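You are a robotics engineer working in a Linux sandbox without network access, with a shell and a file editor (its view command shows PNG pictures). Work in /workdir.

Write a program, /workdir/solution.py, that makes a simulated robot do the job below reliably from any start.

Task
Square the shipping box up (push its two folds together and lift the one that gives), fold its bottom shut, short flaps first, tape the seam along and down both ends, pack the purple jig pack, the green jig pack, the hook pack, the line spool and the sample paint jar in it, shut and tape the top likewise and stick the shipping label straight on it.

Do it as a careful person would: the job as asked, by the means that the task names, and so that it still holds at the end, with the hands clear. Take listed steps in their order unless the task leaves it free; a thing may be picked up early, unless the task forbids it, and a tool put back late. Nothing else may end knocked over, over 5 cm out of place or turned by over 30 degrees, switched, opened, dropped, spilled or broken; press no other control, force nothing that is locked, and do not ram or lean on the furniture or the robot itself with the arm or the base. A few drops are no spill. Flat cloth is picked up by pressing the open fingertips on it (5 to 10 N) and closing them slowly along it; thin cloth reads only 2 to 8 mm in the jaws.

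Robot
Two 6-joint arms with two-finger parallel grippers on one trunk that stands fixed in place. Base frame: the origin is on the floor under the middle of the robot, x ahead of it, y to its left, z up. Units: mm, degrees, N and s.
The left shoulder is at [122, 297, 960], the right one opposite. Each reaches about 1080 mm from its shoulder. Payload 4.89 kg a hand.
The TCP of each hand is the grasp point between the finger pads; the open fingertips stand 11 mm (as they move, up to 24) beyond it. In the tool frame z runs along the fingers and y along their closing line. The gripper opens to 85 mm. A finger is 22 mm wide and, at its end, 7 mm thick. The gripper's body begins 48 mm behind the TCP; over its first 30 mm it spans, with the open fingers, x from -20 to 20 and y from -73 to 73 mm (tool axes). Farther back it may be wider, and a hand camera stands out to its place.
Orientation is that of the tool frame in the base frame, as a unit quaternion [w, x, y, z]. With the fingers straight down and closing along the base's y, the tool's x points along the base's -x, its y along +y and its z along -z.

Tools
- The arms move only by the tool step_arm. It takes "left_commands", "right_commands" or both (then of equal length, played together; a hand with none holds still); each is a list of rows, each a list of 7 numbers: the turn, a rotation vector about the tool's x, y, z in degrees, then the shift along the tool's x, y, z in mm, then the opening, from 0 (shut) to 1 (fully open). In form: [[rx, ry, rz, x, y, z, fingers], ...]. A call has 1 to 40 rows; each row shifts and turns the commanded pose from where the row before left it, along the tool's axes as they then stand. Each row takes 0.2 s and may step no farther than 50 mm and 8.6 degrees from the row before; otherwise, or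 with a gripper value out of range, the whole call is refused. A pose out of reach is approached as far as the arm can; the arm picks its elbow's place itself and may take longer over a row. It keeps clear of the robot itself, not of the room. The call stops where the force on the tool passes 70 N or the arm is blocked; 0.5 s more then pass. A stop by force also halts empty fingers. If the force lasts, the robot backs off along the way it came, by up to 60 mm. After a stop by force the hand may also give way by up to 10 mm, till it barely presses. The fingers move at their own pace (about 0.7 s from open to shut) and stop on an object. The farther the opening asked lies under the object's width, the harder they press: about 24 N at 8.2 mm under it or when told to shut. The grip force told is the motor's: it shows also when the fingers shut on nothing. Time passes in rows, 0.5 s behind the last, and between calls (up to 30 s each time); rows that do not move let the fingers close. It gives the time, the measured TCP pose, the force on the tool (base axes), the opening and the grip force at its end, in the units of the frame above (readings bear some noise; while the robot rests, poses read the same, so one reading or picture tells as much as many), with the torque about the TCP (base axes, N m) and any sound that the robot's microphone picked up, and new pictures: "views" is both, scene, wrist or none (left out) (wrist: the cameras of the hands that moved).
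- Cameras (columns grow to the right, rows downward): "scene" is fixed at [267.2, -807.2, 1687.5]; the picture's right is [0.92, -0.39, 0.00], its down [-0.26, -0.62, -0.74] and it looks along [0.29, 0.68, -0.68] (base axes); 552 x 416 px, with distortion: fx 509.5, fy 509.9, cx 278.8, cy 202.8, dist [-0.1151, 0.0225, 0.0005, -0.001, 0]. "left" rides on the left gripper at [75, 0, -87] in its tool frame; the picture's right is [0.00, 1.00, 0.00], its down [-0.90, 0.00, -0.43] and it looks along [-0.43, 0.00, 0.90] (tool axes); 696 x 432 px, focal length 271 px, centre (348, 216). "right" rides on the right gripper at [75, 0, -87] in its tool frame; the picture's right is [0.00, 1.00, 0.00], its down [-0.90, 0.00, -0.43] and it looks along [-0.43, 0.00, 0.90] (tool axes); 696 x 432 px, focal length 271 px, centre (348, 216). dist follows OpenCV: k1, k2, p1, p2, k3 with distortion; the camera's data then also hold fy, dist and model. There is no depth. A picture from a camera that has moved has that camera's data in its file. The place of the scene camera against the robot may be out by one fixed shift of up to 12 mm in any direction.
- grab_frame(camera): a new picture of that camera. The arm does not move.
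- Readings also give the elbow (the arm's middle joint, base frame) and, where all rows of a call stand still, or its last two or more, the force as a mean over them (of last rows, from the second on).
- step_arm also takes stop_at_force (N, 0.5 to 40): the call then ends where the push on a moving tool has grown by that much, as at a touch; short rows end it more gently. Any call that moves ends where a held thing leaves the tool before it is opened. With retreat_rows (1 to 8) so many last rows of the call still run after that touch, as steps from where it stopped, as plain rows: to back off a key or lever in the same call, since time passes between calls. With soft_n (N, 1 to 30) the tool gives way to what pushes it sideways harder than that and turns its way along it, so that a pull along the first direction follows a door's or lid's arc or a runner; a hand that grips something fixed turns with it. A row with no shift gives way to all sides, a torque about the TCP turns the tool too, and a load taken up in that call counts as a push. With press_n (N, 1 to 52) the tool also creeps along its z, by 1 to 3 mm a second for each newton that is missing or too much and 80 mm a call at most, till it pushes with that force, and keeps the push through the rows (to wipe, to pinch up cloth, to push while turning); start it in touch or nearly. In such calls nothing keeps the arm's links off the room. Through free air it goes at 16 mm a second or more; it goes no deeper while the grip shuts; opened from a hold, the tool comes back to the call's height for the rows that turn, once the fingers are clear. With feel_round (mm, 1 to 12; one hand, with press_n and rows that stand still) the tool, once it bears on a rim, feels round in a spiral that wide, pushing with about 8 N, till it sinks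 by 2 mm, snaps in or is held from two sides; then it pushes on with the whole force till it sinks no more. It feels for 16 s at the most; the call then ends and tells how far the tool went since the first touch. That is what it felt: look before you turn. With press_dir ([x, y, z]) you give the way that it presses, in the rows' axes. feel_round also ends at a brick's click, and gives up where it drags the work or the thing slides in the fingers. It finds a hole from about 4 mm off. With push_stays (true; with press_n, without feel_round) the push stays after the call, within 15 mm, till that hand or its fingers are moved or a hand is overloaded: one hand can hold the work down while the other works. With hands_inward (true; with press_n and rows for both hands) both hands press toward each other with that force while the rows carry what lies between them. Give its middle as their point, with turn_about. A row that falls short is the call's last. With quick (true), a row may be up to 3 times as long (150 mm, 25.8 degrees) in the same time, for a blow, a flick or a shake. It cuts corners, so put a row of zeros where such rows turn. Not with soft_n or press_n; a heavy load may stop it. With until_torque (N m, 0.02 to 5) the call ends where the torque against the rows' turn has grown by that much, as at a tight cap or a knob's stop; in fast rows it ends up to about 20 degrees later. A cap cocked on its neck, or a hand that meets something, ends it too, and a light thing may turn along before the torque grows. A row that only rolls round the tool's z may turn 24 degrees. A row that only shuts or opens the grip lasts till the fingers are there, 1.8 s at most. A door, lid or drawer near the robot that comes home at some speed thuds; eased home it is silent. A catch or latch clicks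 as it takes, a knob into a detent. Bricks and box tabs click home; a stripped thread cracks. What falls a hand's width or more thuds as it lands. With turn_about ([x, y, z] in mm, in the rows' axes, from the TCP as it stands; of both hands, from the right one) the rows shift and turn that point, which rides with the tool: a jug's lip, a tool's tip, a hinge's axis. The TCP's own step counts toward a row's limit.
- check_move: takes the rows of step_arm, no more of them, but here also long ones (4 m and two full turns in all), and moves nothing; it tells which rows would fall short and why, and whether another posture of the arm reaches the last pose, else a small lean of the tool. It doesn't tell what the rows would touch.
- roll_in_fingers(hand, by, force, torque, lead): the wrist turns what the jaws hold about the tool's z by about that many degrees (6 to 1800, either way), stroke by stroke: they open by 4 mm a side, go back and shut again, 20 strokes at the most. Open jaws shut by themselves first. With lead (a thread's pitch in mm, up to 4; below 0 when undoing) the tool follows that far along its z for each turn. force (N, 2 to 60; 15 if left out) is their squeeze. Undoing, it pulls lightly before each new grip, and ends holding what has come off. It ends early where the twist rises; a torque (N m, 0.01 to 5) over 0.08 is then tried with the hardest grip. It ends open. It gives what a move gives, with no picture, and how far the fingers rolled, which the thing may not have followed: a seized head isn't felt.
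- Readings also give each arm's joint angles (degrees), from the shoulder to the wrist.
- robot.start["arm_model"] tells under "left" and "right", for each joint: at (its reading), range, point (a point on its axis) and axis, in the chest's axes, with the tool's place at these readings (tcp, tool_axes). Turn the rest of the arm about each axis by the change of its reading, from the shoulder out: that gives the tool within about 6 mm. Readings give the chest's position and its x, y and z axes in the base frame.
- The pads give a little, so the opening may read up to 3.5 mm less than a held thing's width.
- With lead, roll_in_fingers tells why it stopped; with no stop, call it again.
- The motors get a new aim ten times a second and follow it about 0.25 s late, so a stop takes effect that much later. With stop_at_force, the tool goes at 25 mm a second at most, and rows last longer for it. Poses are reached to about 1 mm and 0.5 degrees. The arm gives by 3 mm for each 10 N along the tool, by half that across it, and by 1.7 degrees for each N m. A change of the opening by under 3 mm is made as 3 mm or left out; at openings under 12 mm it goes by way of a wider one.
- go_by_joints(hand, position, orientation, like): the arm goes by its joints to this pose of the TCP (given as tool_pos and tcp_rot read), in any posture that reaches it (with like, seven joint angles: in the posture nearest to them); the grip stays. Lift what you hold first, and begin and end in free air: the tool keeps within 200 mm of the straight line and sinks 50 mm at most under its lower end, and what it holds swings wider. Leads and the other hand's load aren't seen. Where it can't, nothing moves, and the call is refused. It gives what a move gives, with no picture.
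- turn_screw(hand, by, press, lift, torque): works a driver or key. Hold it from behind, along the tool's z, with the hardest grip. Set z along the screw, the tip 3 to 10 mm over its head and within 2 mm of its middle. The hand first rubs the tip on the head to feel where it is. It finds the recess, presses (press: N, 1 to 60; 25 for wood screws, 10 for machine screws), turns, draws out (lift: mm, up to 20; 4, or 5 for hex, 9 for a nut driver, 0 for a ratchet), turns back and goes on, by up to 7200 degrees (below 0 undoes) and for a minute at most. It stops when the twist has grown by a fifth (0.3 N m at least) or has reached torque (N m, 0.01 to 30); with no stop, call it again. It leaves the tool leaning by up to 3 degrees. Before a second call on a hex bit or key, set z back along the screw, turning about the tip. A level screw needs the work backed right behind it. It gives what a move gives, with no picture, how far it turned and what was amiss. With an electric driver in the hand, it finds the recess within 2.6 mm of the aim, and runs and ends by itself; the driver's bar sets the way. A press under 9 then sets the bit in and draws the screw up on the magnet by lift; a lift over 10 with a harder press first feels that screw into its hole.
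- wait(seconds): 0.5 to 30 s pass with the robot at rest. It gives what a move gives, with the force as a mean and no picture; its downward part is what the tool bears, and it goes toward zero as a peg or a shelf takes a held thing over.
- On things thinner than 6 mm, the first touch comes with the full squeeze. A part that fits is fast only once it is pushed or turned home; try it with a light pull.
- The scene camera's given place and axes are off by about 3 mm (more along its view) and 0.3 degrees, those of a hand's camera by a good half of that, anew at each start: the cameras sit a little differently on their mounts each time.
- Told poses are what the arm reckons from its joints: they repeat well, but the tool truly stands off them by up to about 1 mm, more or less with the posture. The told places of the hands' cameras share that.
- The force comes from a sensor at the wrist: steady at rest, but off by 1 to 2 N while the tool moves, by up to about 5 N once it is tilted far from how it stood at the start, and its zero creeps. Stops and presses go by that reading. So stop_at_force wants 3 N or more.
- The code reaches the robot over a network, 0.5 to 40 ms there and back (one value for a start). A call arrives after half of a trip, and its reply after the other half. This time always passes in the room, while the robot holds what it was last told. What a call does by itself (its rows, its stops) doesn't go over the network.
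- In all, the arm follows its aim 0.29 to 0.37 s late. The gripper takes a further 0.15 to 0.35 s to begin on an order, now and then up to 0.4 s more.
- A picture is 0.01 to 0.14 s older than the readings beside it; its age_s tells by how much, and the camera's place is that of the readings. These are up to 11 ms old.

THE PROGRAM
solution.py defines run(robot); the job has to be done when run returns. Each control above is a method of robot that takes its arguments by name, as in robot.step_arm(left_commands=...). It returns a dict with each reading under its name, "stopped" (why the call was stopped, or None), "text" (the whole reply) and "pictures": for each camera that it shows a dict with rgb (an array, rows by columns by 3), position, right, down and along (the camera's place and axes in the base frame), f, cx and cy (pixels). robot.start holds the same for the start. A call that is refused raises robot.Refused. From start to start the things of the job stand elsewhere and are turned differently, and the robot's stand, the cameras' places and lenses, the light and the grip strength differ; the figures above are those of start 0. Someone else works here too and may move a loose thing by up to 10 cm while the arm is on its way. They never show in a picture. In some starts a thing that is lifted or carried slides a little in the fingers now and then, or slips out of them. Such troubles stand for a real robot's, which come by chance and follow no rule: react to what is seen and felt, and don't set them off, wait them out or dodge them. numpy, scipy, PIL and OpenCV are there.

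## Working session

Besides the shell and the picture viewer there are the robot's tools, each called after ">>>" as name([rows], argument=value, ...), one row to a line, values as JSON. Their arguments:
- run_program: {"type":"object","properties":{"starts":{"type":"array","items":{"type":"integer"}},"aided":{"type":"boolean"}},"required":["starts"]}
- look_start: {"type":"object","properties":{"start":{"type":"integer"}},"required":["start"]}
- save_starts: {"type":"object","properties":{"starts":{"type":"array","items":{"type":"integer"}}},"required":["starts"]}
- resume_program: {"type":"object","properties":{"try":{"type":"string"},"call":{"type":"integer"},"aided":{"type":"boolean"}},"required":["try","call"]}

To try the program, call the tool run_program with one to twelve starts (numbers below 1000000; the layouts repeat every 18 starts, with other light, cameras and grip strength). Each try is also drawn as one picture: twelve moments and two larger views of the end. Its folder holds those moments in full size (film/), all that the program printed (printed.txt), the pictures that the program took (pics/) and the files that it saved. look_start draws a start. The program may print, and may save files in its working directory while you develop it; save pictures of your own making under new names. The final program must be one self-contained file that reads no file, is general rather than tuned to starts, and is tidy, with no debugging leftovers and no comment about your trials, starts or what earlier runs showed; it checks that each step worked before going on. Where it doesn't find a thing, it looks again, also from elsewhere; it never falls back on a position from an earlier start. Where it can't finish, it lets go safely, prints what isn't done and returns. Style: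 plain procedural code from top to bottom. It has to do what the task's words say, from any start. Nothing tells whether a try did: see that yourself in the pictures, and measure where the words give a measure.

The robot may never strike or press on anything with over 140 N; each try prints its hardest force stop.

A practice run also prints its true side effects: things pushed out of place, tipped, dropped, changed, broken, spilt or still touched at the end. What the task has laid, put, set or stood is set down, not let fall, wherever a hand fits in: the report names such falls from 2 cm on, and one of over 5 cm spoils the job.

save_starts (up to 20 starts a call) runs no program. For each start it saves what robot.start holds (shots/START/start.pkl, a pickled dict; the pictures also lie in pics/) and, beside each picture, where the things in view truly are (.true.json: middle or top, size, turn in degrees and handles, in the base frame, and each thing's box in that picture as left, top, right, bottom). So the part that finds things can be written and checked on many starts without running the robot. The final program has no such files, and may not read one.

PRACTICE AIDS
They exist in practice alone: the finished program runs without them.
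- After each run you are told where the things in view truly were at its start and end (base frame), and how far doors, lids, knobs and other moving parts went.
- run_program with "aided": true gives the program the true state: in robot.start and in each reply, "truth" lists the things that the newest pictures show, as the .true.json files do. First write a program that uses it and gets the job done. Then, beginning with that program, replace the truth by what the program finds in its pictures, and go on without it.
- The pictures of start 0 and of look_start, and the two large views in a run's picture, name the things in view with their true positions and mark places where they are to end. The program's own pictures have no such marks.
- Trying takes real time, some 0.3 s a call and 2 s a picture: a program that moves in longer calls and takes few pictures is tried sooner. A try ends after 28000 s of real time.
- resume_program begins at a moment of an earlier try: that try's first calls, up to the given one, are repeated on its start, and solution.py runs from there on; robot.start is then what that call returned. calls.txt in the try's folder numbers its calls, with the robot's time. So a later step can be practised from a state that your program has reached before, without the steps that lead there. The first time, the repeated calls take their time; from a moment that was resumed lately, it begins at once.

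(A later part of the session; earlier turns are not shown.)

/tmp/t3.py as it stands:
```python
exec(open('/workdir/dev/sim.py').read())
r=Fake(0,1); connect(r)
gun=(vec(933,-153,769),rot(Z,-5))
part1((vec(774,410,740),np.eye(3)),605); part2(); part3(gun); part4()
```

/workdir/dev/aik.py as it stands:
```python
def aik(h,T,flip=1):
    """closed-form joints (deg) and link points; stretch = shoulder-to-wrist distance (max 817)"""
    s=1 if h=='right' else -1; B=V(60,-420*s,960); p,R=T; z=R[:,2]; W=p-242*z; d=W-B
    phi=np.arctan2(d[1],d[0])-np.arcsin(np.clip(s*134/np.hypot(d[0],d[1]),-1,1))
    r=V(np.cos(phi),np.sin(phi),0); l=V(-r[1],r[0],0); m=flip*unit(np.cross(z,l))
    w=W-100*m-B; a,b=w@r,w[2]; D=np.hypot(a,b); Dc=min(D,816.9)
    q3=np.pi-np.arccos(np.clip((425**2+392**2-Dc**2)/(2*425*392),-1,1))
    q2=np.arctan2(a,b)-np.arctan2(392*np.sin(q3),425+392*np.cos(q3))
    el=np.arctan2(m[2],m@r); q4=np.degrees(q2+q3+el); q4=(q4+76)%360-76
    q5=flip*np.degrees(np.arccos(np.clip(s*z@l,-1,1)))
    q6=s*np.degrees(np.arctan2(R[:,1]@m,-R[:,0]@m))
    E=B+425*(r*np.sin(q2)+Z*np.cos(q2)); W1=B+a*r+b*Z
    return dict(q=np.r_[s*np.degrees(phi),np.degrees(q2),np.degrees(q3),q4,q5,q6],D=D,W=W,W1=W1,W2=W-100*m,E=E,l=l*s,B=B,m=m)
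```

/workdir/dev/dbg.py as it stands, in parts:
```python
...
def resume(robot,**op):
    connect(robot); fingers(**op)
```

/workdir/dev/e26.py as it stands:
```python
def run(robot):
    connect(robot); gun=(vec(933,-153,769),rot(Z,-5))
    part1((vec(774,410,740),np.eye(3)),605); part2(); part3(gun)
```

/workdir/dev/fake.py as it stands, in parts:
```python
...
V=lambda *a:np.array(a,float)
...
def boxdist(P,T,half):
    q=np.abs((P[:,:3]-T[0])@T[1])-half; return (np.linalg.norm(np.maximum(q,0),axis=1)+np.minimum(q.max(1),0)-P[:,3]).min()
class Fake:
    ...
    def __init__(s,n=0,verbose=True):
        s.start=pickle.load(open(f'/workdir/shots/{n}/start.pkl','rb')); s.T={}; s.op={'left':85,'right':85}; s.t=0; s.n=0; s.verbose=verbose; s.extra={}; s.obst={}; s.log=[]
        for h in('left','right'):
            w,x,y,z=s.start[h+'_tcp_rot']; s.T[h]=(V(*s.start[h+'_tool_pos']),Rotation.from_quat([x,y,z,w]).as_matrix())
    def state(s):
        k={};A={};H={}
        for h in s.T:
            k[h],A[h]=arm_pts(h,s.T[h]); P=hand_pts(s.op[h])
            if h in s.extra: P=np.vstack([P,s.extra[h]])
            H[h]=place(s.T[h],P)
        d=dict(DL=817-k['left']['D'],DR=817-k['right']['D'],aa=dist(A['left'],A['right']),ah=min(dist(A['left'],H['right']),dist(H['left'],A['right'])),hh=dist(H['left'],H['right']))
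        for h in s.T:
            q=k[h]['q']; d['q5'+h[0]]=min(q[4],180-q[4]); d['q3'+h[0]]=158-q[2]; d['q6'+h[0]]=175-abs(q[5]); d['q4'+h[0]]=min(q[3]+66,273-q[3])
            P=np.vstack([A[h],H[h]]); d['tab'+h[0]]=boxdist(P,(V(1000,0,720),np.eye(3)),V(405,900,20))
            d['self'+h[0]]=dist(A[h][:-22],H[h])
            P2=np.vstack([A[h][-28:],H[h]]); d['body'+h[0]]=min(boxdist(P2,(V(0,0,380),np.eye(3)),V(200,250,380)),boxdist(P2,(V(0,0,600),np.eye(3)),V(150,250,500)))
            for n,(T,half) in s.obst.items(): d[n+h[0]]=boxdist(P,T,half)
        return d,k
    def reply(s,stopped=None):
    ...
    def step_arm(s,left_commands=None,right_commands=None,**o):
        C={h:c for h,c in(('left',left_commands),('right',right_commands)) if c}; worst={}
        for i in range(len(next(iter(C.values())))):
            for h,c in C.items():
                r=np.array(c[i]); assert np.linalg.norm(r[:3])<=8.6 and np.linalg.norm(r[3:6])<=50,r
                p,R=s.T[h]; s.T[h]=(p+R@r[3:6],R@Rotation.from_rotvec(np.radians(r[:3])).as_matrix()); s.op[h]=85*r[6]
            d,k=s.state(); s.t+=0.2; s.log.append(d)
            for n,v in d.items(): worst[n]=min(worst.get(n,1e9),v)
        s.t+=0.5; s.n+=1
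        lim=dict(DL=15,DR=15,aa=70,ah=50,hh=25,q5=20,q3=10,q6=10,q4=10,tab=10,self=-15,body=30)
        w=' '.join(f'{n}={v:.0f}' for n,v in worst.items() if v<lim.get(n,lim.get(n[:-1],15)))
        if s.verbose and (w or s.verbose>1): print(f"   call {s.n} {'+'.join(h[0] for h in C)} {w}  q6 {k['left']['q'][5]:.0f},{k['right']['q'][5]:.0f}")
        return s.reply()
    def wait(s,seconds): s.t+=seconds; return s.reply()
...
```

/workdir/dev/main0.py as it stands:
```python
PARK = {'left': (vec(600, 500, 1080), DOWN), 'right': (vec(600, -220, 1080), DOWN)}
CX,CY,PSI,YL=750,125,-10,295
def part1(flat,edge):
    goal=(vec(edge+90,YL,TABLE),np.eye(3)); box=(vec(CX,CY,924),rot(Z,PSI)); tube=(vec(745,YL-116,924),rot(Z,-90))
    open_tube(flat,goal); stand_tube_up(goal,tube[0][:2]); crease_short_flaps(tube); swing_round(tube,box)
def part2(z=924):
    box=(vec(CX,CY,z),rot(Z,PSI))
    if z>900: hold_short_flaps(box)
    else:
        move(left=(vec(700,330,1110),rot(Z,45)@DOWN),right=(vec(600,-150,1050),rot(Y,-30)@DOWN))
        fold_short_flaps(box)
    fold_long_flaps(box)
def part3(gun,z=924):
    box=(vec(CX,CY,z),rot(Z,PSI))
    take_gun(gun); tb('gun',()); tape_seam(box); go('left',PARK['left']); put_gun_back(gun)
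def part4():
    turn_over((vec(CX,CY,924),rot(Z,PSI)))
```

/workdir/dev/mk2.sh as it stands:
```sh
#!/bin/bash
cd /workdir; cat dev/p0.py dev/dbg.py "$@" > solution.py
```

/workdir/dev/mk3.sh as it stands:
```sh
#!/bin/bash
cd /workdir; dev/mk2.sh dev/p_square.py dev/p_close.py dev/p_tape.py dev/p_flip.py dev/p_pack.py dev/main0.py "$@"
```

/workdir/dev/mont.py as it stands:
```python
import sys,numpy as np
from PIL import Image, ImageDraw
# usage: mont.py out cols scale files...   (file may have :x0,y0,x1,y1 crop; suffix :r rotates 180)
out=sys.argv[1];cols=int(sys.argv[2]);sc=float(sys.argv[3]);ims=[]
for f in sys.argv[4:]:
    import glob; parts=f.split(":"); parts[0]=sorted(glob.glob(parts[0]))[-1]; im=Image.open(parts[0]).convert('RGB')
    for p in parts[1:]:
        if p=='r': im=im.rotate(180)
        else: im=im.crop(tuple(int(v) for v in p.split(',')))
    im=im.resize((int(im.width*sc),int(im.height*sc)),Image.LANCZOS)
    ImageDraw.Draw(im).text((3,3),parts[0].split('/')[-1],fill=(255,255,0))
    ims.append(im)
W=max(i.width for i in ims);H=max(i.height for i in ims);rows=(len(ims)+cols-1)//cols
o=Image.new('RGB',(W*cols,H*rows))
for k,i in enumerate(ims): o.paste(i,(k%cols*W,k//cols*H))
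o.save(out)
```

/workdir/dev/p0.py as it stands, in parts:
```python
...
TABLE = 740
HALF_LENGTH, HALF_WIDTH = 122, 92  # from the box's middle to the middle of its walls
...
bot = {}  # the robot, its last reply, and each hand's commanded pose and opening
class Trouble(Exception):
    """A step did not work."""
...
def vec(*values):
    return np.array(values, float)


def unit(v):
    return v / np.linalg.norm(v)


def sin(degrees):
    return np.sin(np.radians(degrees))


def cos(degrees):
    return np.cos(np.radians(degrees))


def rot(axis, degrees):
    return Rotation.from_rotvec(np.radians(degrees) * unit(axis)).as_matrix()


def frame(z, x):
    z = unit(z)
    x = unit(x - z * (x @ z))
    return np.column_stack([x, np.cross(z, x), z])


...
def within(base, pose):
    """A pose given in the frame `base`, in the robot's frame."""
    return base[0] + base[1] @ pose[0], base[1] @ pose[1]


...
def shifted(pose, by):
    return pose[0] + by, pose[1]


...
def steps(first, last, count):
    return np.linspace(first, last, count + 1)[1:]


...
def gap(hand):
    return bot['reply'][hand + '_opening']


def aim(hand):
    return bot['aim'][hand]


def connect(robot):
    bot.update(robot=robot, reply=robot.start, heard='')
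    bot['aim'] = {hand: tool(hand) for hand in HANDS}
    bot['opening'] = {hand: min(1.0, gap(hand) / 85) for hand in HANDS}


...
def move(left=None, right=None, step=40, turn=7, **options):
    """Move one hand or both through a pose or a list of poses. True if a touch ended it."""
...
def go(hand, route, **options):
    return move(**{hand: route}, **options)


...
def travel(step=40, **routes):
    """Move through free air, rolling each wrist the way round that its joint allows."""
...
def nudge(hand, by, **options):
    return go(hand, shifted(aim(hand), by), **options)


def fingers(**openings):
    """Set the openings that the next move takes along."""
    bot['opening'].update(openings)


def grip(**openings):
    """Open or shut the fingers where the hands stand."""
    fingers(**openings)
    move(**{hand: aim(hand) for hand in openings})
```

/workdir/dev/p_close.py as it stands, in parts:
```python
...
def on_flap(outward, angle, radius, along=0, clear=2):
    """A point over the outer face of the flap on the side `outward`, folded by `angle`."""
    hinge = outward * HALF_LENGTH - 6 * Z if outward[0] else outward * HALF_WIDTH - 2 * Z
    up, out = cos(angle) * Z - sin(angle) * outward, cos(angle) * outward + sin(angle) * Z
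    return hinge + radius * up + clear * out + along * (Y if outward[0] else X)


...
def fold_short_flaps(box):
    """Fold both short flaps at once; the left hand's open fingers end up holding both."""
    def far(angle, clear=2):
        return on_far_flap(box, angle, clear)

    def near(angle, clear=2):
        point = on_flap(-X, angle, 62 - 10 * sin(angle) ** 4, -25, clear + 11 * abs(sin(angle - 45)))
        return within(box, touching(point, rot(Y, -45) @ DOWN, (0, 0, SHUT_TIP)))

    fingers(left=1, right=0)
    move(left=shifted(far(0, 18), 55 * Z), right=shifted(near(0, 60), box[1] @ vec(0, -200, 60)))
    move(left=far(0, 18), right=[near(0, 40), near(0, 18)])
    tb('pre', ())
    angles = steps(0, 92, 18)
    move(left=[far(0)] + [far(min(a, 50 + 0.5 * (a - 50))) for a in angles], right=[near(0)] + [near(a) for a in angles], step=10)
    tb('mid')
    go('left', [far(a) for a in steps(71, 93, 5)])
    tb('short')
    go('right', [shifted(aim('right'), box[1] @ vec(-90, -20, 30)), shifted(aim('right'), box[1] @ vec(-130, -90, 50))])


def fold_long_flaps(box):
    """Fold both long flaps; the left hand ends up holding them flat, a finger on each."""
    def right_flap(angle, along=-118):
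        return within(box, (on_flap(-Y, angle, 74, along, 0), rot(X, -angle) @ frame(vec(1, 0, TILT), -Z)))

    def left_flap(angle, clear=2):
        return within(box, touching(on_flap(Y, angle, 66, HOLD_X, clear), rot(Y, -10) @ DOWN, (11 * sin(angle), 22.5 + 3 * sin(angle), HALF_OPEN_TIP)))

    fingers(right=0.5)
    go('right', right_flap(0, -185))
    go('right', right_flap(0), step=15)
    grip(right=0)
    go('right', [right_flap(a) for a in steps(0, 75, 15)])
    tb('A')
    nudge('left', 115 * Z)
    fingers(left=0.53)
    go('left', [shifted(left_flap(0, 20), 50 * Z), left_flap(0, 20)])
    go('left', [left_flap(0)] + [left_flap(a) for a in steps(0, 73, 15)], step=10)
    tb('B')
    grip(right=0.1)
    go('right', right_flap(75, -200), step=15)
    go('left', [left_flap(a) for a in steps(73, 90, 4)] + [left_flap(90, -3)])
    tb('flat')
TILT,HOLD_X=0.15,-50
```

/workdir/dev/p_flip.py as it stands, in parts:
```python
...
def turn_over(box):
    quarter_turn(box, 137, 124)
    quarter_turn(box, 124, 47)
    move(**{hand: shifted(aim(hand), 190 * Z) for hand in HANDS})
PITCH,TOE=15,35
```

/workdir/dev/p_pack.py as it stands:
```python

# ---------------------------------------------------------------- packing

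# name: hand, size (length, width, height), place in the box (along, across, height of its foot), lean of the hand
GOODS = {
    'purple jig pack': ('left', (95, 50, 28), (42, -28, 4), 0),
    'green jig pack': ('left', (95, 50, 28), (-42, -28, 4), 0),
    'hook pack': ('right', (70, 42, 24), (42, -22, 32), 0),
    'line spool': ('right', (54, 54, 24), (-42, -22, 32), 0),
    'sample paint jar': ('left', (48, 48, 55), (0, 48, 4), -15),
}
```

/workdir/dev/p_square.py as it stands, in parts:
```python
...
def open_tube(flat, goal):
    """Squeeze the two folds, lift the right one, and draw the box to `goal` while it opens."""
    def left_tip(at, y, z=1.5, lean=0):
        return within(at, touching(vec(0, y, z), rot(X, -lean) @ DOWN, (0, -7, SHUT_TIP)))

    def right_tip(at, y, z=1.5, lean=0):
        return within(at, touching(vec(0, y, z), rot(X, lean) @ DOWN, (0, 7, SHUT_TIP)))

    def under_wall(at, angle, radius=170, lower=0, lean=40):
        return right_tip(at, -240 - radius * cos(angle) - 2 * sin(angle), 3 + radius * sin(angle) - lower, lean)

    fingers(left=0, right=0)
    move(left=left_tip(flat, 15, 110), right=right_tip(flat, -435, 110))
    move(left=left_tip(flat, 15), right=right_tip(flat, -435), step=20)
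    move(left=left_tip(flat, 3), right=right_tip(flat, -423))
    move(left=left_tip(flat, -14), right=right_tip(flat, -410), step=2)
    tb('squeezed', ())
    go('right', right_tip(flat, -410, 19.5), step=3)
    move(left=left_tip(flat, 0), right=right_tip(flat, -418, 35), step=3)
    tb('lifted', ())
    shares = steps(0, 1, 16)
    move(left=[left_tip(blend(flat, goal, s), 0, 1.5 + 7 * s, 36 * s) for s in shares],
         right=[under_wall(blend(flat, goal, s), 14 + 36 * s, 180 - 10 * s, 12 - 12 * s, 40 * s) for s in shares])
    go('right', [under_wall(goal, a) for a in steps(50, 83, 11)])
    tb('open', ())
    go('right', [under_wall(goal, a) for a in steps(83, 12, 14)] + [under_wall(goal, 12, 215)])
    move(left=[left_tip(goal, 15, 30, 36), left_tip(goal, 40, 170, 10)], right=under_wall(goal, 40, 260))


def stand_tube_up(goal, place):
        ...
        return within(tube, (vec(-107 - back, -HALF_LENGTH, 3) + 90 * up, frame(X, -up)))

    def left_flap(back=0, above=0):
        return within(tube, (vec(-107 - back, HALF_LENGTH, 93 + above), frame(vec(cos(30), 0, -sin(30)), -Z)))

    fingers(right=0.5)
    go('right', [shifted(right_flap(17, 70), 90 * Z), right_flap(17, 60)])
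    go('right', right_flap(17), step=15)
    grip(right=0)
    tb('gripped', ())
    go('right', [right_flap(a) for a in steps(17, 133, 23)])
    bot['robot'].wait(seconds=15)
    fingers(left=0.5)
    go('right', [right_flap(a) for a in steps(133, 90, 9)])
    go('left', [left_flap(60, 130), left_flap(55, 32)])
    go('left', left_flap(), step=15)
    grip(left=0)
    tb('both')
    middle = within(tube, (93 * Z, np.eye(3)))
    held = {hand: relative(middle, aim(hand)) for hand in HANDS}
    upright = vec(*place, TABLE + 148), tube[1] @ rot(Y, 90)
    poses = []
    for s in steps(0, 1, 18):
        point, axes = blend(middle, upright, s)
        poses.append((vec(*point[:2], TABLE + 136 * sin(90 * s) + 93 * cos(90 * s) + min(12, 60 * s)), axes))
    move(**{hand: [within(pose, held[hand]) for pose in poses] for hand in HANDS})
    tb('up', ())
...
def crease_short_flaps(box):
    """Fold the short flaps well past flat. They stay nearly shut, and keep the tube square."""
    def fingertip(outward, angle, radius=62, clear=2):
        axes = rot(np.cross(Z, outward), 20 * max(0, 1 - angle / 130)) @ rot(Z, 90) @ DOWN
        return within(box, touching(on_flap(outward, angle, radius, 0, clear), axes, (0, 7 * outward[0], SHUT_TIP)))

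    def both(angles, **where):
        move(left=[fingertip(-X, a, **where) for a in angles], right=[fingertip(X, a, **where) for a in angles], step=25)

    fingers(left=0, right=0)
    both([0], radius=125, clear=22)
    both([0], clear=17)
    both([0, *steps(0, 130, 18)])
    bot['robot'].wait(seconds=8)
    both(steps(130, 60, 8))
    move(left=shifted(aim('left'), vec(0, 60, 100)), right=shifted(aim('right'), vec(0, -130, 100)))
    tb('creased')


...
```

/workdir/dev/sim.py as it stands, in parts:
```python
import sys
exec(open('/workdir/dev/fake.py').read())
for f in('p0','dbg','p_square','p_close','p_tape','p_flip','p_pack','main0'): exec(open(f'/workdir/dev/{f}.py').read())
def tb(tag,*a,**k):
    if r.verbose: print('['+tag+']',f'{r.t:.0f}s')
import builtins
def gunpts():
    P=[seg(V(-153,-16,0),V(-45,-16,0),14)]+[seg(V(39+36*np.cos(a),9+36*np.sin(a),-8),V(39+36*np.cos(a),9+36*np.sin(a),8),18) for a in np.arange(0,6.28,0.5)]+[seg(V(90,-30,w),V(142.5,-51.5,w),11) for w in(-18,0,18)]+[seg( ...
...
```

```bash
cd /workdir; python - <<'E'
s=open('dev/p_square.py').read()
i=s.index("    go('right', [under_wall(goal, a) for a in steps(83, 12"); j=s.index("    middle = within(tube")
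s=s[:i]+'''    go('right', [under_wall(goal, a) for a in steps(83, 40, 9)])
    go('left', [left_tip(goal, 15, 30, 36), left_tip(goal, 20, 170, 20)])
    tb('40')
    take_short_flap('left', goal, 40)
    go('right', under_wall(goal, 36, 250))
    take_short_flap('right', goal, 40)
    tb('gripped')
    grip(left=0.4)
    go('left', [short_flap('left', goal, 40, 60), short_flap('left', goal, 90, 70)])


def short_flap(hand, tube, angle, back=0):
    """The grip from the front on a short bottom flap of the lying tube, whose short walls stand at `angle`."""
    up = vec(0, -cos(angle), sin(angle))
    foot, tilt = (6, 30) if hand == 'left' else (6 - 2 * HALF_LENGTH, 0)
    z = cos(tilt) * X - sin(tilt) * up
    return within(tube, (vec(-107, foot - 2, 3) + 90 * up - back * z, frame(z, -up)))


def take_short_flap(hand, tube, angle):
    fingers(**{hand: 0.45})
    before = short_flap(hand, tube, angle, 70)
    travel(**{hand: [shifted(before, 70 * Z), before]})
    go(hand, short_flap(hand, tube, angle), step=15)
    grip(**{hand: 0})


def stand_tube_up(goal, place):
    """Bend the tube past square by its right flap, take the left one too, and stand it bottom up at `place`."""
    tube = shifted(goal, goal[1] @ vec(0, -118, 0))
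    go('right', [short_flap('right', goal, a) for a in steps(40, 133, 19)])
    bot['robot'].wait(seconds=15)
    go('right', [short_flap('right', goal, a) for a in steps(133, 90, 9)])
    fingers(left=0.45)
    go('left', short_flap('left', goal, 90), step=15)
    grip(left=0)
    tb('both')
'''+s[j:]
open('dev/p_square.py','w').write(s)
s=open('dev/main0.py').read()
s=s.replace("goal=(vec(edge+90,YL,TABLE)","goal=(vec(flat[0][0]-30,YL,TABLE)").replace("YL-116","YL-118").replace("def part1(flat,edge)","def part1(flat)")
open('dev/main0.py','w').write(s)
E
sed -i 's/,605)/)/' dev/e26.py /tmp/t3.py; cat > /tmp/t7.py <<'E'
exec(open('/workdir/dev/sim.py').read())
for x in(774,834):
    r=Fake(0,1); connect(r); part1((vec(x,410,740),np.eye(3)))
E
python /tmp/t7.py | tr '\n' '|' | sed 's/  */ /g'
```

```text
 call 2 l+r tabl=1 tabr=1 q6 -12,19| call 3 l+r tabl=1 tabr=1 q6 -11,20| call 4 l+r tabl=1 tabr=1 q6 -9,21|[squeezed] 7s| call 5 r tabl=1 tabr=4 q6 -9,21| call 6 l+r tabl=1 q6 -11,20|[lifted] 10s| call 7 l+r tabl=1 q6 -18,6| call 8 r tabl=1 q6 -18,15|[open] 17s| call 9 r tabl=1 q6 -18,4|[40] 20s| call 15 r aa=66 ah=39 q6 -36,50|[gripped] 34s| call 19 l aa=69 q6 -1,50|[both] 61s|[up] 65s|[stands] 68s|[creased] 87s|[swung] 97s| call 2 l+r tabl=1 tabr=1 q6 -11,18| call 3 l+r tabl=1 tabr=1 q6 -10,18| call 4 l+r tabl=1 tabr=1 q6 -9,19|[squeezed] 7s| call 5 r tabl=1 tabr=4 q6 -9,19| call 6 l+r tabl=1 q6 -10,19|[lifted] 10s| call 7 l+r tabl=1 q6 -16,5| call 8 r tabl=1 q6 -16,14|[open] 17s| call 9 r tabl=1 q6 -16,3|[40] 21s| call 15 r aa=66 ah=38 q6 -38,50| call 16 r tabr=-17 q6 -38,50| call 17 r tabr=-17 q6 -38,50|[gripped] 34s| call 18 l tabr=-17 q6 -38,50| call 19 l aa=66 tabr=-17 q6 -1,50| call 20 r tabr=-17 q6 -1,-43| call 21 r tabr=-15 q6 -1,0| call 22 l tabr=-4 q6 -1,0|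 call 23 l tabr=-4 q6 -1,0|[both] 61s|[up] 65s|[stands] 68s|[creased] 87s|[swung] 97s|
```

```bash
cd /workdir; python - <<'E'
s=open('dev/p0.py').read()
s+='''def pinch(hand, what, least=2, most=8):
    """Shut the fingers, and check by their gap that they hold the thing."""
    grip(**{hand: 0})
    if not least <= gap(hand) <= most:
        raise Trouble(f'the {hand} hand missed {what}')

'''
open('dev/p0.py','w').write(s)
s=open('dev/p_square.py').read()
s=s.replace("    grip(**{hand: 0})\n","    pinch(hand, 'a short flap')\n").replace("    grip(left=0)\n    tb('both')","    pinch('left', 'a short flap')\n    tb('both')").replace("    grip(left=0)\n    go('left', [within(blend","    pinch('left', 'a long flap')\n    go('left', [within(blend")
open('dev/p_square.py','w').write(s)
s=open('dev/p_close.py').read()
s=s.replace("    grip(right=0)\n","    pinch('right', 'a long flap')\n")
open('dev/p_close.py','w').write(s)
s=open('dev/p_tape.py').read()
s=s.replace("    grip(right=0)\n","    pinch('right', 'the tape gun', 18, 30)\n")
open('dev/p_tape.py','w').write(s)
s=open('dev/fake.py').read()
open('dev/sim.py','a').write("\ndef pinch(hand,what,*a): grip(**{hand:0})\n")
E
dev/mk3.sh dev/e26.py
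```

```text
(no output)
```

>>> run_program(starts=[0], aided=true)

```text
start 0: the program crashed; ended at 40 s after 20 calls; force stops 0; side effects: wo carton back bottom is still touched; picture: runs/036_start0/film.png
truly, at the start (base frame, mm): shipping box middle [774.0, 290.0, 742.0], turned -90.0 degrees; jig pack middle [697.0, 589.0, 754.0], turned 168.0 degrees; shipping box inside top [734.0, 290.0, 833.0], turned -90.0 degrees; jig pack middle [698.0, 499.0, 754.0], turned -4.0 degrees; hook pack middle [681.0, -78.0, 752.0], turned -58.0 degrees; line spool middle [656.0, -291.0, 752.0], turned 163.0 degrees; sample paint jar middle [837.0, 708.0, 767.0], turned 7.0 degrees; shipping label middle [909.0, 542.0, 815.0], turned -121.0 degrees; shipping box left bottom flap middle [687.0, 320.0, 749.0], turned to 0.0 degrees (shut 90.0, open 0.0); shipping box front bottom flap middle [683.0, 290.0, 742.0], turned to 0.0 degrees (shut 90.0, open 0.0); shipping box back bottom flap middle [683.0, 110.0, 752.0], turned to 0.0 degrees (shut 90.0, open 0.0); shipping box right bottom flap middle [687.0, 80.0, 745.0], turned to -0.0 degrees (shut 90.0, open 0.0); shipping box left wall middle [774.0, 320.0, 749.0], turned to 2.0 degrees (shut 90.0, open 0.0); label feeder middle [924.0, 533.0, 777.0], turned -121.0 degrees; shipping box right wall middle [774.0, 80.0, 745.0], turned to 2.0 degrees (shut 90.0, open 0.0); shipping box back wall middle [774.0, 110.0, 752.0], turned to 178.0 degrees (shut 90.0, open 0.0)
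truly, at the end (base frame, mm): shipping box middle [767.0, 286.0, 743.0], turned -92.0 degrees; jig pack middle [697.0, 589.0, 754.0], turned 168.0 degrees; shipping box inside top [727.0, 287.0, 835.0], turned -92.0 degrees; jig pack middle [698.0, 499.0, 754.0], turned -4.0 degrees; hook pack middle [681.0, -78.0, 752.0], turned -58.0 degrees; line spool middle [656.0, -291.0, 752.0], turned 163.0 degrees; sample paint jar middle [837.0, 708.0, 767.0], turned 7.0 degrees; shipping label middle [909.0, 542.0, 815.0], turned -121.0 degrees; shipping box front bottom flap middle [675.0, 289.0, 743.0], turned to -0.6 degrees (shut 90.0, open 0.0); shipping box left bottom flap middle [681.0, 323.0, 772.0], turned to 1.5 degrees (shut 90.0, open 0.0); shipping box right bottom flap middle [672.0, 82.0, 768.0], turned to -0.3 degrees (shut 90.0, open 0.0); shipping box back bottom flap middle [669.0, 117.0, 799.0], turned to -1.2 degrees (shut 90.0, open 0.0); shipping box right wall middle [759.0, 79.0, 768.0], turned to 16.8 degrees (shut 90.0, open 0.0); shipping box left wall middle [768.0, 320.0, 773.0], turned to 16.8 degrees (shut 90.0, open 0.0); shipping box back wall middle [761.0, 114.0, 798.0], turned to 163.2 degrees (shut 90.0, open 0.0); shipping box right top flap middle [847.0, 76.0, 768.0], turned to 0.6 degrees (shut 90.0, open 0.0)
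truly, parts that move: shipping box left bottom flap turns from 90 (shut) to 0 (open) degrees: 0 at the start, 0 to 2.4 on the way, 1.5 at the end; shipping box front bottom flap turns from 90 (shut) to 0 (open) degrees: 0 at the start, -1.5 to 0.4 on the way, -0.6 at the end; shipping box back bottom flap turns from 90 (shut) to 0 (open) degrees: 0 at the start, -3.6 to 4.4 on the way, -1.2 at the end; shipping box right bottom flap turns from 90 (shut) to 0 (open) degrees: -0 at the start, -3 to -0 on the way, -0.3 at the end; shipping box left wall turns from 90 (shut) to 0 (open) degrees: 2 at the start, 2 to 83.9 on the way, 16.8 at the end; shipping box right wall turns from 90 (shut) to 0 (open) degrees: 2 at the start, 2 to 83.9 on the way, 16.8 at the end; shipping box back wall turns from 90 (shut) to 0 (open) degrees: 178 at the start, 96.1 to 178 on the way, 163.2 at the end; shipping box left top flap turns from 90 (shut) to 0 (open) degrees: 0 at the start, -0.2 to 0 on the way, -0.1 at the end
squeezed t=7.5 lF[-2, 32, 1]o0 rF[0, -33, 2]o0  
lifted t=11.3 lF[0, 3, 2]o0 rF[-1, -4, -1]o0  
open t=18.1 lF[0, 5, -2]o0 rF[0, -4, 7]o0  
40 t=22.2 lF[-1, -1, -1]o0 rF[-1, -1, -1]o0 th:39 in[704, 182, 834]y-90 
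gripped t=39.2 lF[3, 28, -4]o20 rF[3, -30, 6]o6 fw[749, 274, 750]t4 th:18 in[710, 267, 842]y-88 
  ! stopped in row 1 (right hand): the held thing left the tool; the commanded pose is now the measured one
Traceback (most recent call last):
  File "solution.py", line 548, in run
    part1((vec(774,410,740),np.eye(3))); part2(); part3(gun)
    ~~~~~^^^^^^^^^^^^^^^^^^^^^^^^^^^^^^
  File "solution.py", line 533, in part1
    open_tube(flat,goal); stand_tube_up(goal,tube[0][:2]); crease_short_flaps(tube); swing_round(tube,box)
    ~~~~~~~~~^^^^^^^^^^^
  File "solution.py", line 278, in open_tube
    grip(left=0.4)
    ~~~~^^^^^^^^^^
  File "solution.py", line 211, in grip
    move(**{hand: aim(hand) for hand in openings})
    ~~~~^^^^^^^^^^^^^^^^^^^^^^^^^^^^^^^^^^^^^^^^^^
  File "solution.py", line 151, in move
    raise Slipped(reply['stopped'])
<run_path>.Slipped: stopped in row 1 (right hand): the held thing left the tool; the commanded pose is now the measured one
```

```bash
cd /workdir; ls runs/036_start0/film runs/036_start0/pics; cat runs/036_start0/calls.txt | tr '\n' ';'; python dev/mont.py /tmp/m.png 3 1.4 $(ls runs/036_start0/film/* | sed -n '6,11p' | sed 's/$/:150,60,450,290/')
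```

```text
runs/036_start0/film:
00_0s.png
01_5s.png
02_5s.png
03_11s.png
04_11s.png
05_18s.png
06_18s.png
07_26s.png
08_26s.png
09_36s.png
10_36s.png
11_40s.png

runs/036_start0/pics:
000_left.json
000_left.png
000_right.json
000_right.png
000_scene.json
000_scene.png
014_left.json
014_left.png
024_left.json
024_left.png
1 2.3 s step_arm;2 4.2 s step_arm;3 5.1 s step_arm;4 7.5 s step_arm;5 9.4 s step_arm;6 11.3 s step_arm;7 15.2 s step_arm;8 18.1 s step_arm;9 20.5 s step_arm;10 22.2 s step_arm;11 22.2 s grab_frame;12 26.3 s step_arm;13 28.0 s step_arm;14 29.5 s step_arm;15 30.7 s step_arm;16 35.9 s step_arm;17 37.6 s step_arm;18 39.2 s step_arm;19 39.2 s grab_frame;20 40.1 s step_arm;
```

View /tmp/m.png

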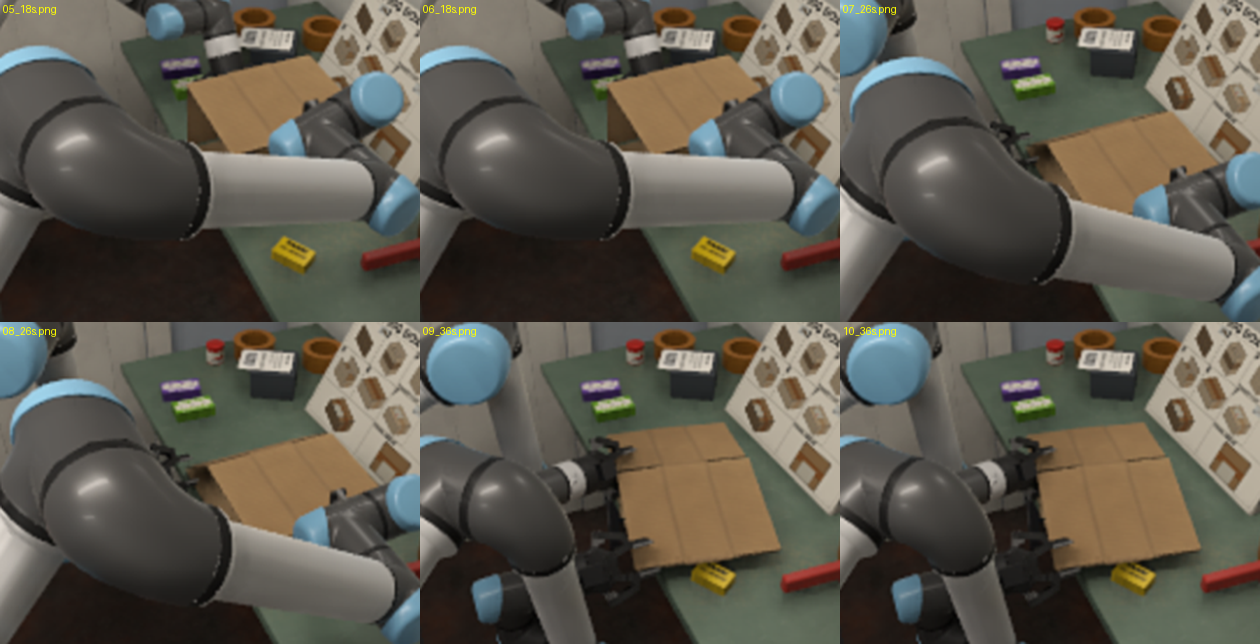

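```bash
cd /workdir; python - <<'E'
s=open('dev/fake.py').read()
s=s.replace("            for n,(T,half) in s.obst.items(): d[n+h[0]]=boxdist(P,T,half)\n","""            if s.obst:
                d['ob'+h[0]]=min(boxdist(P[np.linalg.norm(P[:,:3]-s.T[h][0],axis=1)>(0 if s.fast else 62)],T,half) for T,half in s.obst)
""").replace("s.obst={}","s.obst=[]; s.fast=False").replace("            d,k=s.state(); s.t+=0.2","            s.fast=max(np.linalg.norm(np.array(c[i])[3:6]) for c in C.values())>26 or max(np.linalg.norm(np.array(c[i])[:3]) for c in C.values())>5.5\n            d,k=s.state(); s.t+=0.2").replace("tab=10,","tab=0,ob=12,")
open('dev/fake.py','w').write(s)
s=open('dev/sim.py').read()
s=s.replace("def tb(tag,*a,**k):\n","""def plate(a,b,c):
    u,v=b-a,c-a; return (a+(u+v)/2,np.column_stack([unit(u),unit(v),unit(np.cross(u,v))])),V(np.linalg.norm(u)/2,np.linalg.norm(v)/2,2)
def lying(x,yl,th):
    up=184*V(0,-cos(th),sin(th)); a=V(x-136,yl+4,743); L=272*X; b=a-244*Y
    return [plate(a,a+L,a+up),plate(b,b+L,b+up),plate(a+up,a+up+L,b+up)]
def standing(box,short=0,long=0):
    o=[((box[0]-V(0,0,(box[0][2]-740)/2+2),box[1]),V(124,94,(box[0][2]-740)/2-2))]
    W=lambda p:box[0]+box[1]@p
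    for s in(1,-1):
        o.append(plate(*[W(on_flap(s*X,short,r_,al,0)) for r_,al in((0,-88),(0,88),(86,-88))]))
        o.append(plate(*[W(on_flap(s*Y,long,r_,al,0)) for r_,al in((0,-120),(0,120),(90,-120))]))
    return o
OB={}
def tb(tag,*a,**k):
    if tag in OB: r.obst=OB[tag]()
""")
s+='''
def setob(x,z=924):
    box=(vec(CX,CY,z),rot(Z,PSI)); tube=(vec(745,YL-118,924),rot(Z,-90))
    OB.update({'open':lambda:lying(x-30,YL,40),'gripped':lambda:[],'stands':lambda:standing(tube,0),'folding':lambda:standing(tube,100),'creased':lambda:standing(tube,81),'taken':lambda:[],'swung':lambda:standing(box,81),
      'pre':lambda:standing(box,90),'held':lambda:standing(box,90),'gripA':lambda:standing(box,90,80),'flat':lambda:standing(box,90,90),'squeeze':lambda:[],'over':lambda:standing((vec(CX,CY,835),rot(Z,PSI)))})
'''
open('dev/sim.py','w').write(s)
s=open('dev/p_square.py').read()
s=s.replace("    go('right', under_wall(goal, 36, 250))\n","    go('right', [under_wall(goal, 36, 250), shifted(under_wall(goal, 36, 250), goal[1] @ vec(-210, -30, 20))])\n")
s=s.replace("    both([0], clear=17)\n","    both([0], clear=17)\n    tb('folding', ())\n").replace("    pinch('left', 'a long flap')\n","    pinch('left', 'a long flap')\n    tb('taken', ())\n")
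open('dev/p_square.py','w').write(s)
s=open('dev/p_close.py').read()
s=s.replace("    pinch('right', 'a long flap')\n","    pinch('right', 'a long flap')\n    tb('gripA', ())\n")
open('dev/p_close.py','w').write(s)
s=open('dev/p_flip.py').read()
s=s.replace("    move(**{hand: shifted(aim(hand), 190","    tb('over')\n    move(**{hand: shifted(aim(hand), 190")
open('dev/p_flip.py','w').write(s)
E
cat > /tmp/t3.py <<'E'
exec(open('/workdir/dev/sim.py').read())
r=Fake(0,1); connect(r); setob(774)
gun=(vec(933,-153,769),rot(Z,-5))
part1((vec(774,410,740),np.eye(3))); part2(); part3(gun); part4(); setob(774,835); travel(**PARK); part2(835)
E
python /tmp/t3.py | tr '\n' '|' | sed 's/  */ /g; s/ q6 [-0-9,]*//g'
```

```text
[squeezed] 7s|[lifted] 10s|[open] 17s| call 10 l obr=-3|[40] 20s| call 11 l obl=9 obr=-3| call 14 r obl=-3| call 15 r aa=66 ah=39 obl=-3|[gripped] 35s| call 19 l aa=69|[both] 62s|[up] 66s|[stands] 69s|[folding] 72s| call 30 l+r obl=-7 obr=-7| call 31 l+r obl=-7 obr=-7|[creased] 88s|[taken] 93s|[swung] 98s| call 40 l obl=10|[held] 103s| call 41 r obl=-4 obr=-3| call 42 r obl=10| call 43 r obl=10|[gripA] 109s|[A] 112s| call 45 l obr=-6| call 46 l obr=-6|[B] 121s|[flat] 125s| call 51 r obl=-4 q6r=7 obr=-2| call 52 r q6r=7| call 53 r q6r=7| call 54 r q6r=7| call 55 r obl=-4 q6r=7|[gun] 135s| call 56 r obl=-4 obr=11|[ free ]| call 57 r obr=-5|[ far ]| call 58 r obr=-5|[ up ]| call 59 r ah=49 obr=-6|[ top ]|[top] 150s| call 60 l ah=42 obr=-6| call 61 l obl=7 obr=-6| call 62 l obr=-6|[brace] 156s| call 63 r obr=-8|[ mid ]| call 64 r obr=-10|[ end ]| call 65 r obr=-6|[ down ]|[down] 169s| call 66 r obr=-11|[ 45 ]| call 67 r obr=-11|[ 55 ]| call 68 r obr=-13|[ 65 ]| call 69 r obr=-7|[ off ]|[ away ]|[taped] 179s| call 73 r q6r=7| call 74 r q6r=7 tabr=-1| call 75 r q6r=7|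 call 76 r q6r=7|[squeeze] 205s|[turned] 209s|[let go] 213s|[squeeze] 218s|[turned] 222s|[let go] 225s|[over] 225s|[pre] 237s| call 94 l+r obr=7|[mid] 241s| call 95 l obl=10 obr=7|[short] 243s| call 96 r obl=-4 obr=10| call 97 r obl=-4 selfr=-16| call 98 r obl=10| call 99 r obl=10|[gripA] 249s|[A] 252s| call 101 l obr=-6| call 102 l obr=-6|[B] 261s|[flat] 265s|
```

```bash
cd /workdir; python - <<'E'
s=open('dev/fake.py').read()
s=s.replace("(0 if s.fast else 62)","(0 if h in s.fast else 62)").replace("s.fast=False","s.fast=[]")
s=s.replace("s.fast=max(np.linalg.norm(np.array(c[i])[3:6]) for c in C.values())>26 or max(np.linalg.norm(np.array(c[i])[:3]) for c in C.values())>5.5","s.fast=[h for h,c in C.items() if np.linalg.norm(c[i][3:6])>26 or np.linalg.norm(c[i][:3])>5.5]")
open('dev/fake.py','w').write(s)
E
dev/mk3.sh dev/e26.py
```

```text
(no output)
```

>>> run_program(starts=[0], aided=true)

```text
start 0: the program crashed; ended at 124 s after 52 calls; force stops 0; side effects: wo carton back bottom is still touched; wo carton right bottom is still touched; wo carton left bottom is still touched; wo carton front bottom is still touched; picture: runs/037_start0/film.png
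truly, at the start (base frame, mm): shipping box middle [774.0, 290.0, 742.0], turned -90.0 degrees; jig pack middle [697.0, 589.0, 754.0], turned 168.0 degrees; shipping box inside top [734.0, 290.0, 833.0], turned -90.0 degrees; jig pack middle [698.0, 499.0, 754.0], turned -4.0 degrees; hook pack middle [681.0, -78.0, 752.0], turned -58.0 degrees; line spool middle [656.0, -291.0, 752.0], turned 163.0 degrees; sample paint jar middle [837.0, 708.0, 767.0], turned 7.0 degrees; shipping label middle [909.0, 542.0, 815.0], turned -121.0 degrees; shipping box left bottom flap middle [687.0, 320.0, 749.0], turned to 0.0 degrees (shut 90.0, open 0.0); shipping box front bottom flap middle [683.0, 290.0, 742.0], turned to 0.0 degrees (shut 90.0, open 0.0); shipping box back bottom flap middle [683.0, 110.0, 752.0], turned to 0.0 degrees (shut 90.0, open 0.0); shipping box right bottom flap middle [687.0, 80.0, 745.0], turned to -0.0 degrees (shut 90.0, open 0.0); shipping box left wall middle [774.0, 320.0, 749.0], turned to 2.0 degrees (shut 90.0, open 0.0); label feeder middle [924.0, 533.0, 777.0], turned -121.0 degrees; shipping box right wall middle [774.0, 80.0, 745.0], turned to 2.0 degrees (shut 90.0, open 0.0); shipping box back wall middle [774.0, 110.0, 752.0], turned to 178.0 degrees (shut 90.0, open 0.0)
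truly, at the end (base frame, mm): shipping box middle [732.0, 21.0, 872.0], turned -1.0 degrees; jig pack middle [697.0, 589.0, 754.0], turned 168.0 degrees; shipping box inside top [734.0, 111.0, 916.0], turned -1.0 degrees; jig pack middle [698.0, 499.0, 754.0], turned -4.0 degrees; hook pack middle [681.0, -78.0, 752.0], turned -58.0 degrees; line spool middle [656.0, -291.0, 752.0], turned 163.0 degrees; sample paint jar middle [837.0, 708.0, 767.0], turned 7.0 degrees; shipping label middle [909.0, 542.0, 815.0], turned -121.0 degrees; shipping box right bottom flap middle [808.0, 108.0, 914.0], turned to 95.6 degrees (shut 90.0, open 0.0); shipping box back bottom flap middle [731.0, 206.0, 972.0], turned to -7.6 degrees (shut 90.0, open 0.0); shipping box back wall middle [731.0, 204.0, 881.0], turned to 88.7 degrees (shut 90.0, open 0.0); shipping box left bottom flap middle [655.0, 113.0, 923.0], turned to 84.3 degrees (shut 90.0, open 0.0); shipping box front bottom flap middle [732.0, 42.0, 957.0], turned to 34.0 degrees (shut 90.0, open 0.0); shipping box right wall middle [853.0, 110.0, 877.0], turned to 91.3 degrees (shut 90.0, open 0.0); shipping box left wall middle [610.0, 115.0, 876.0], turned to 91.3 degrees (shut 90.0, open 0.0); shipping box back top flap middle [731.0, 209.0, 790.0], turned to -0.6 degrees (shut 90.0, open 0.0)
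truly, parts that move: shipping box left bottom flap turns from 90 (shut) to 0 (open) degrees: 0 at the start, -1.6 to 135.4 on the way, 84.3 at the end; shipping box front bottom flap turns from 90 (shut) to 0 (open) degrees: 0 at the start, -1.5 to 37.9 on the way, 34 at the end; shipping box back bottom flap turns from 90 (shut) to 0 (open) degrees: 0 at the start, -7.6 to 0 on the way, -7.6 at the end; shipping box right bottom flap turns from 90 (shut) to 0 (open) degrees: -0 at the start, -0.7 to 135.9 on the way, 95.6 at the end; shipping box left wall turns from 90 (shut) to 0 (open) degrees: 2 at the start, 2 to 133.8 on the way, 91.3 at the end; shipping box right wall turns from 90 (shut) to 0 (open) degrees: 2 at the start, 2 to 133.8 on the way, 91.3 at the end; shipping box back wall turns from 90 (shut) to 0 (open) degrees: 178 at the start, 46.2 to 178 on the way, 88.7 at the end; shipping box left top flap turns from 90 (shut) to 0 (open) degrees: 0 at the start, 0 to 0 on the way, 0 at the end
squeezed t=7.5 lF[-2, 32, 1]o0 rF[0, -33, 2]o0  
lifted t=11.3 lF[0, 3, 2]o0 rF[-1, -4, -1]o0  
open t=18.1 lF[0, 5, -2]o0 rF[0, -4, 7]o0  
40 t=22.2 lF[-1, -1, -1]o0 rF[-1, -1, -1]o0 th:39 in[704, 182, 834]y-90 
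gripped t=39.4 lF[3, 0, -1]o4 rF[2, 3, 2]o4 fw[743, 183, 742]t0 th:38 in[703, 183, 833]y-90 
both t=69.6 lF[2, -3, -4]o4 rF[-1, 0, 9]o4 fw[745, 176, 744]t3 th:91 fB:3 in[700, 175, 834]y-89 
up t=73.9 lF[-1, 2, 2]o4 rF[-1, 0, 0]o4  
stands t=78.5 lF[-1, 1, 2]o34 rF[0, 0, -1]o34 fw[652, 179, 876]t90 th:90 in[744, 177, 916]y-91 
folding t=81.8 lF[0, 0, 0]o0 rF[-1, -1, -1]o0  
creased t=98.7 lF[-1, 0, 0]o0 rF[0, 0, 0]o0 fw[651, 175, 876]t90 th:91 in[743, 174, 916]y-91 lB:82 rB:81 
taken t=105.6 lF[0, 0, 0]o4 rF[0, -1, 0]o0  
swung t=111.7 lF[-1, 0, 0]o26 rF[0, -1, 0]o0 fw[727, 37, 876]t90 th:88 in[743, 127, 916]y-10 lB:82 rB:81 
held t=117.0 lF[-1, 0, 2]o85 rF[0, -1, -1]o0 th:88 in[744, 127, 916]y-10 lB:93 rB:93 
Traceback (most recent call last):
  File "solution.py", line 552, in run
    part1((vec(774,410,740),np.eye(3))); part2(); part3(gun)
                                         ~~~~~^^
  File "solution.py", line 544, in part2
    fold_long_flaps(box)
    ~~~~~~~~~~~~~~~^^^^^
  File "solution.py", line 410, in fold_long_flaps
    pinch('right', 'a long flap')
    ~~~~~^^^^^^^^^^^^^^^^^^^^^^^^
  File "solution.py", line 217, in pinch
    raise Trouble(f'the {hand} hand missed {what}')
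<run_path>.Trouble: the right hand missed a long flap
```

```bash
cd /workdir; python - <<'E'
s=open('dev/p_close.py').read()
s=s.replace("    go('right', right_flap(0, -185))\n","    travel(right=[shifted(right_flap(0, -200), box[1] @ vec(0, -130, 40)), right_flap(0, -185)])\n")
s=s.replace("    go('right', [shifted(aim('right'), box[1] @ vec(-90, -20, 30)), shifted(aim('right'), box[1] @ vec(-130, -90, 50))])","    nudge('right', box[1] @ vec(-130, -30, 50))")
open('dev/p_close.py','w').write(s)
E
python /tmp/t3.py | tr '\n' '|' | sed 's/  */ /g; s/ q6 [-0-9,]*//g' | cut -c200-; sed -n 44,52p runs/037_start0/calls.txt | tr '\n' ';'
cat > dev/e28.py <<'E'
def run(robot):
    resume(robot,left=0.3,right=0); gun=(vec(933,-153,769),rot(Z,-5))
    global CX,CY
    CX,CY=744,127
    part2(); part3(gun)
E
dev/mk3.sh dev/e28.py
```

```text
1 l+r obl=-7 obr=-7|[creased] 88s|[taken] 93s|[swung] 98s| call 40 l obl=10|[held] 103s| call 41 r obl=10| call 42 r obl=10| call 43 r obl=10|[gripA] 110s|[A] 114s|[B] 122s|[flat] 126s| call 51 r q6r=7 obr=-2| call 52 r q6r=7| call 53 r q6r=7| call 54 r q6r=7| call 55 r q6r=7|[gun] 137s| call 56 r obr=11|[ free ]| call 57 r obr=-5|[ far ]| call 58 r obr=-5|[ up ]| call 59 r ah=49 obr=-6|[ top ]|[top] 151s| call 60 l ah=42 obr=-6| call 61 l obl=7 obr=-6| call 62 l obr=-6|[brace] 157s| call 63 r obr=-8|[ mid ]| call 64 r obr=-10|[ end ]| call 65 r obr=-6|[ down ]|[down] 170s| call 66 r obr=-11|[ 45 ]| call 67 r obr=-11|[ 55 ]| call 68 r obr=-13|[ 65 ]| call 69 r obr=-7|[ off ]|[ away ]|[taped] 180s| call 73 r q6r=7| call 74 r q6r=7 tabr=-1| call 75 r q6r=7| call 76 r q6r=7|[squeeze] 206s|[turned] 210s|[let go] 214s|[squeeze] 219s|[turned] 223s|[let go] 227s|[over] 227s|[pre] 238s| call 94 l+r obr=7|[mid] 242s| call 95 l obl=10 obr=7|[short]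 244s| call 96 r obl=10| call 97 r obl=10 q4r=4 selfr=-16| call 98 r obl=10| call 99 r obl=10|[gripA] 251s|[A] 254s|[B] 263s|[flat] 267s|
44 110.6 s step_arm;45 111.7 s step_arm;46 111.7 s grab_frame;47 115.6 s step_arm;48 117.0 s step_arm;49 117.0 s grab_frame;50 120.7 s step_arm;51 122.4 s step_arm;52 124.1 s step_arm;
```

```bash
cd /workdir; python - <<'E'
s=open('dev/p_close.py').read()
s=s.replace("    tb('flat')\n","    tb('flat')\n    nudge('right', box[1] @ vec(0, -170, 70))\n")
open('dev/p_close.py','w').write(s)
E
dev/mk3.sh dev/e28.py
```

```text
(no output)
```

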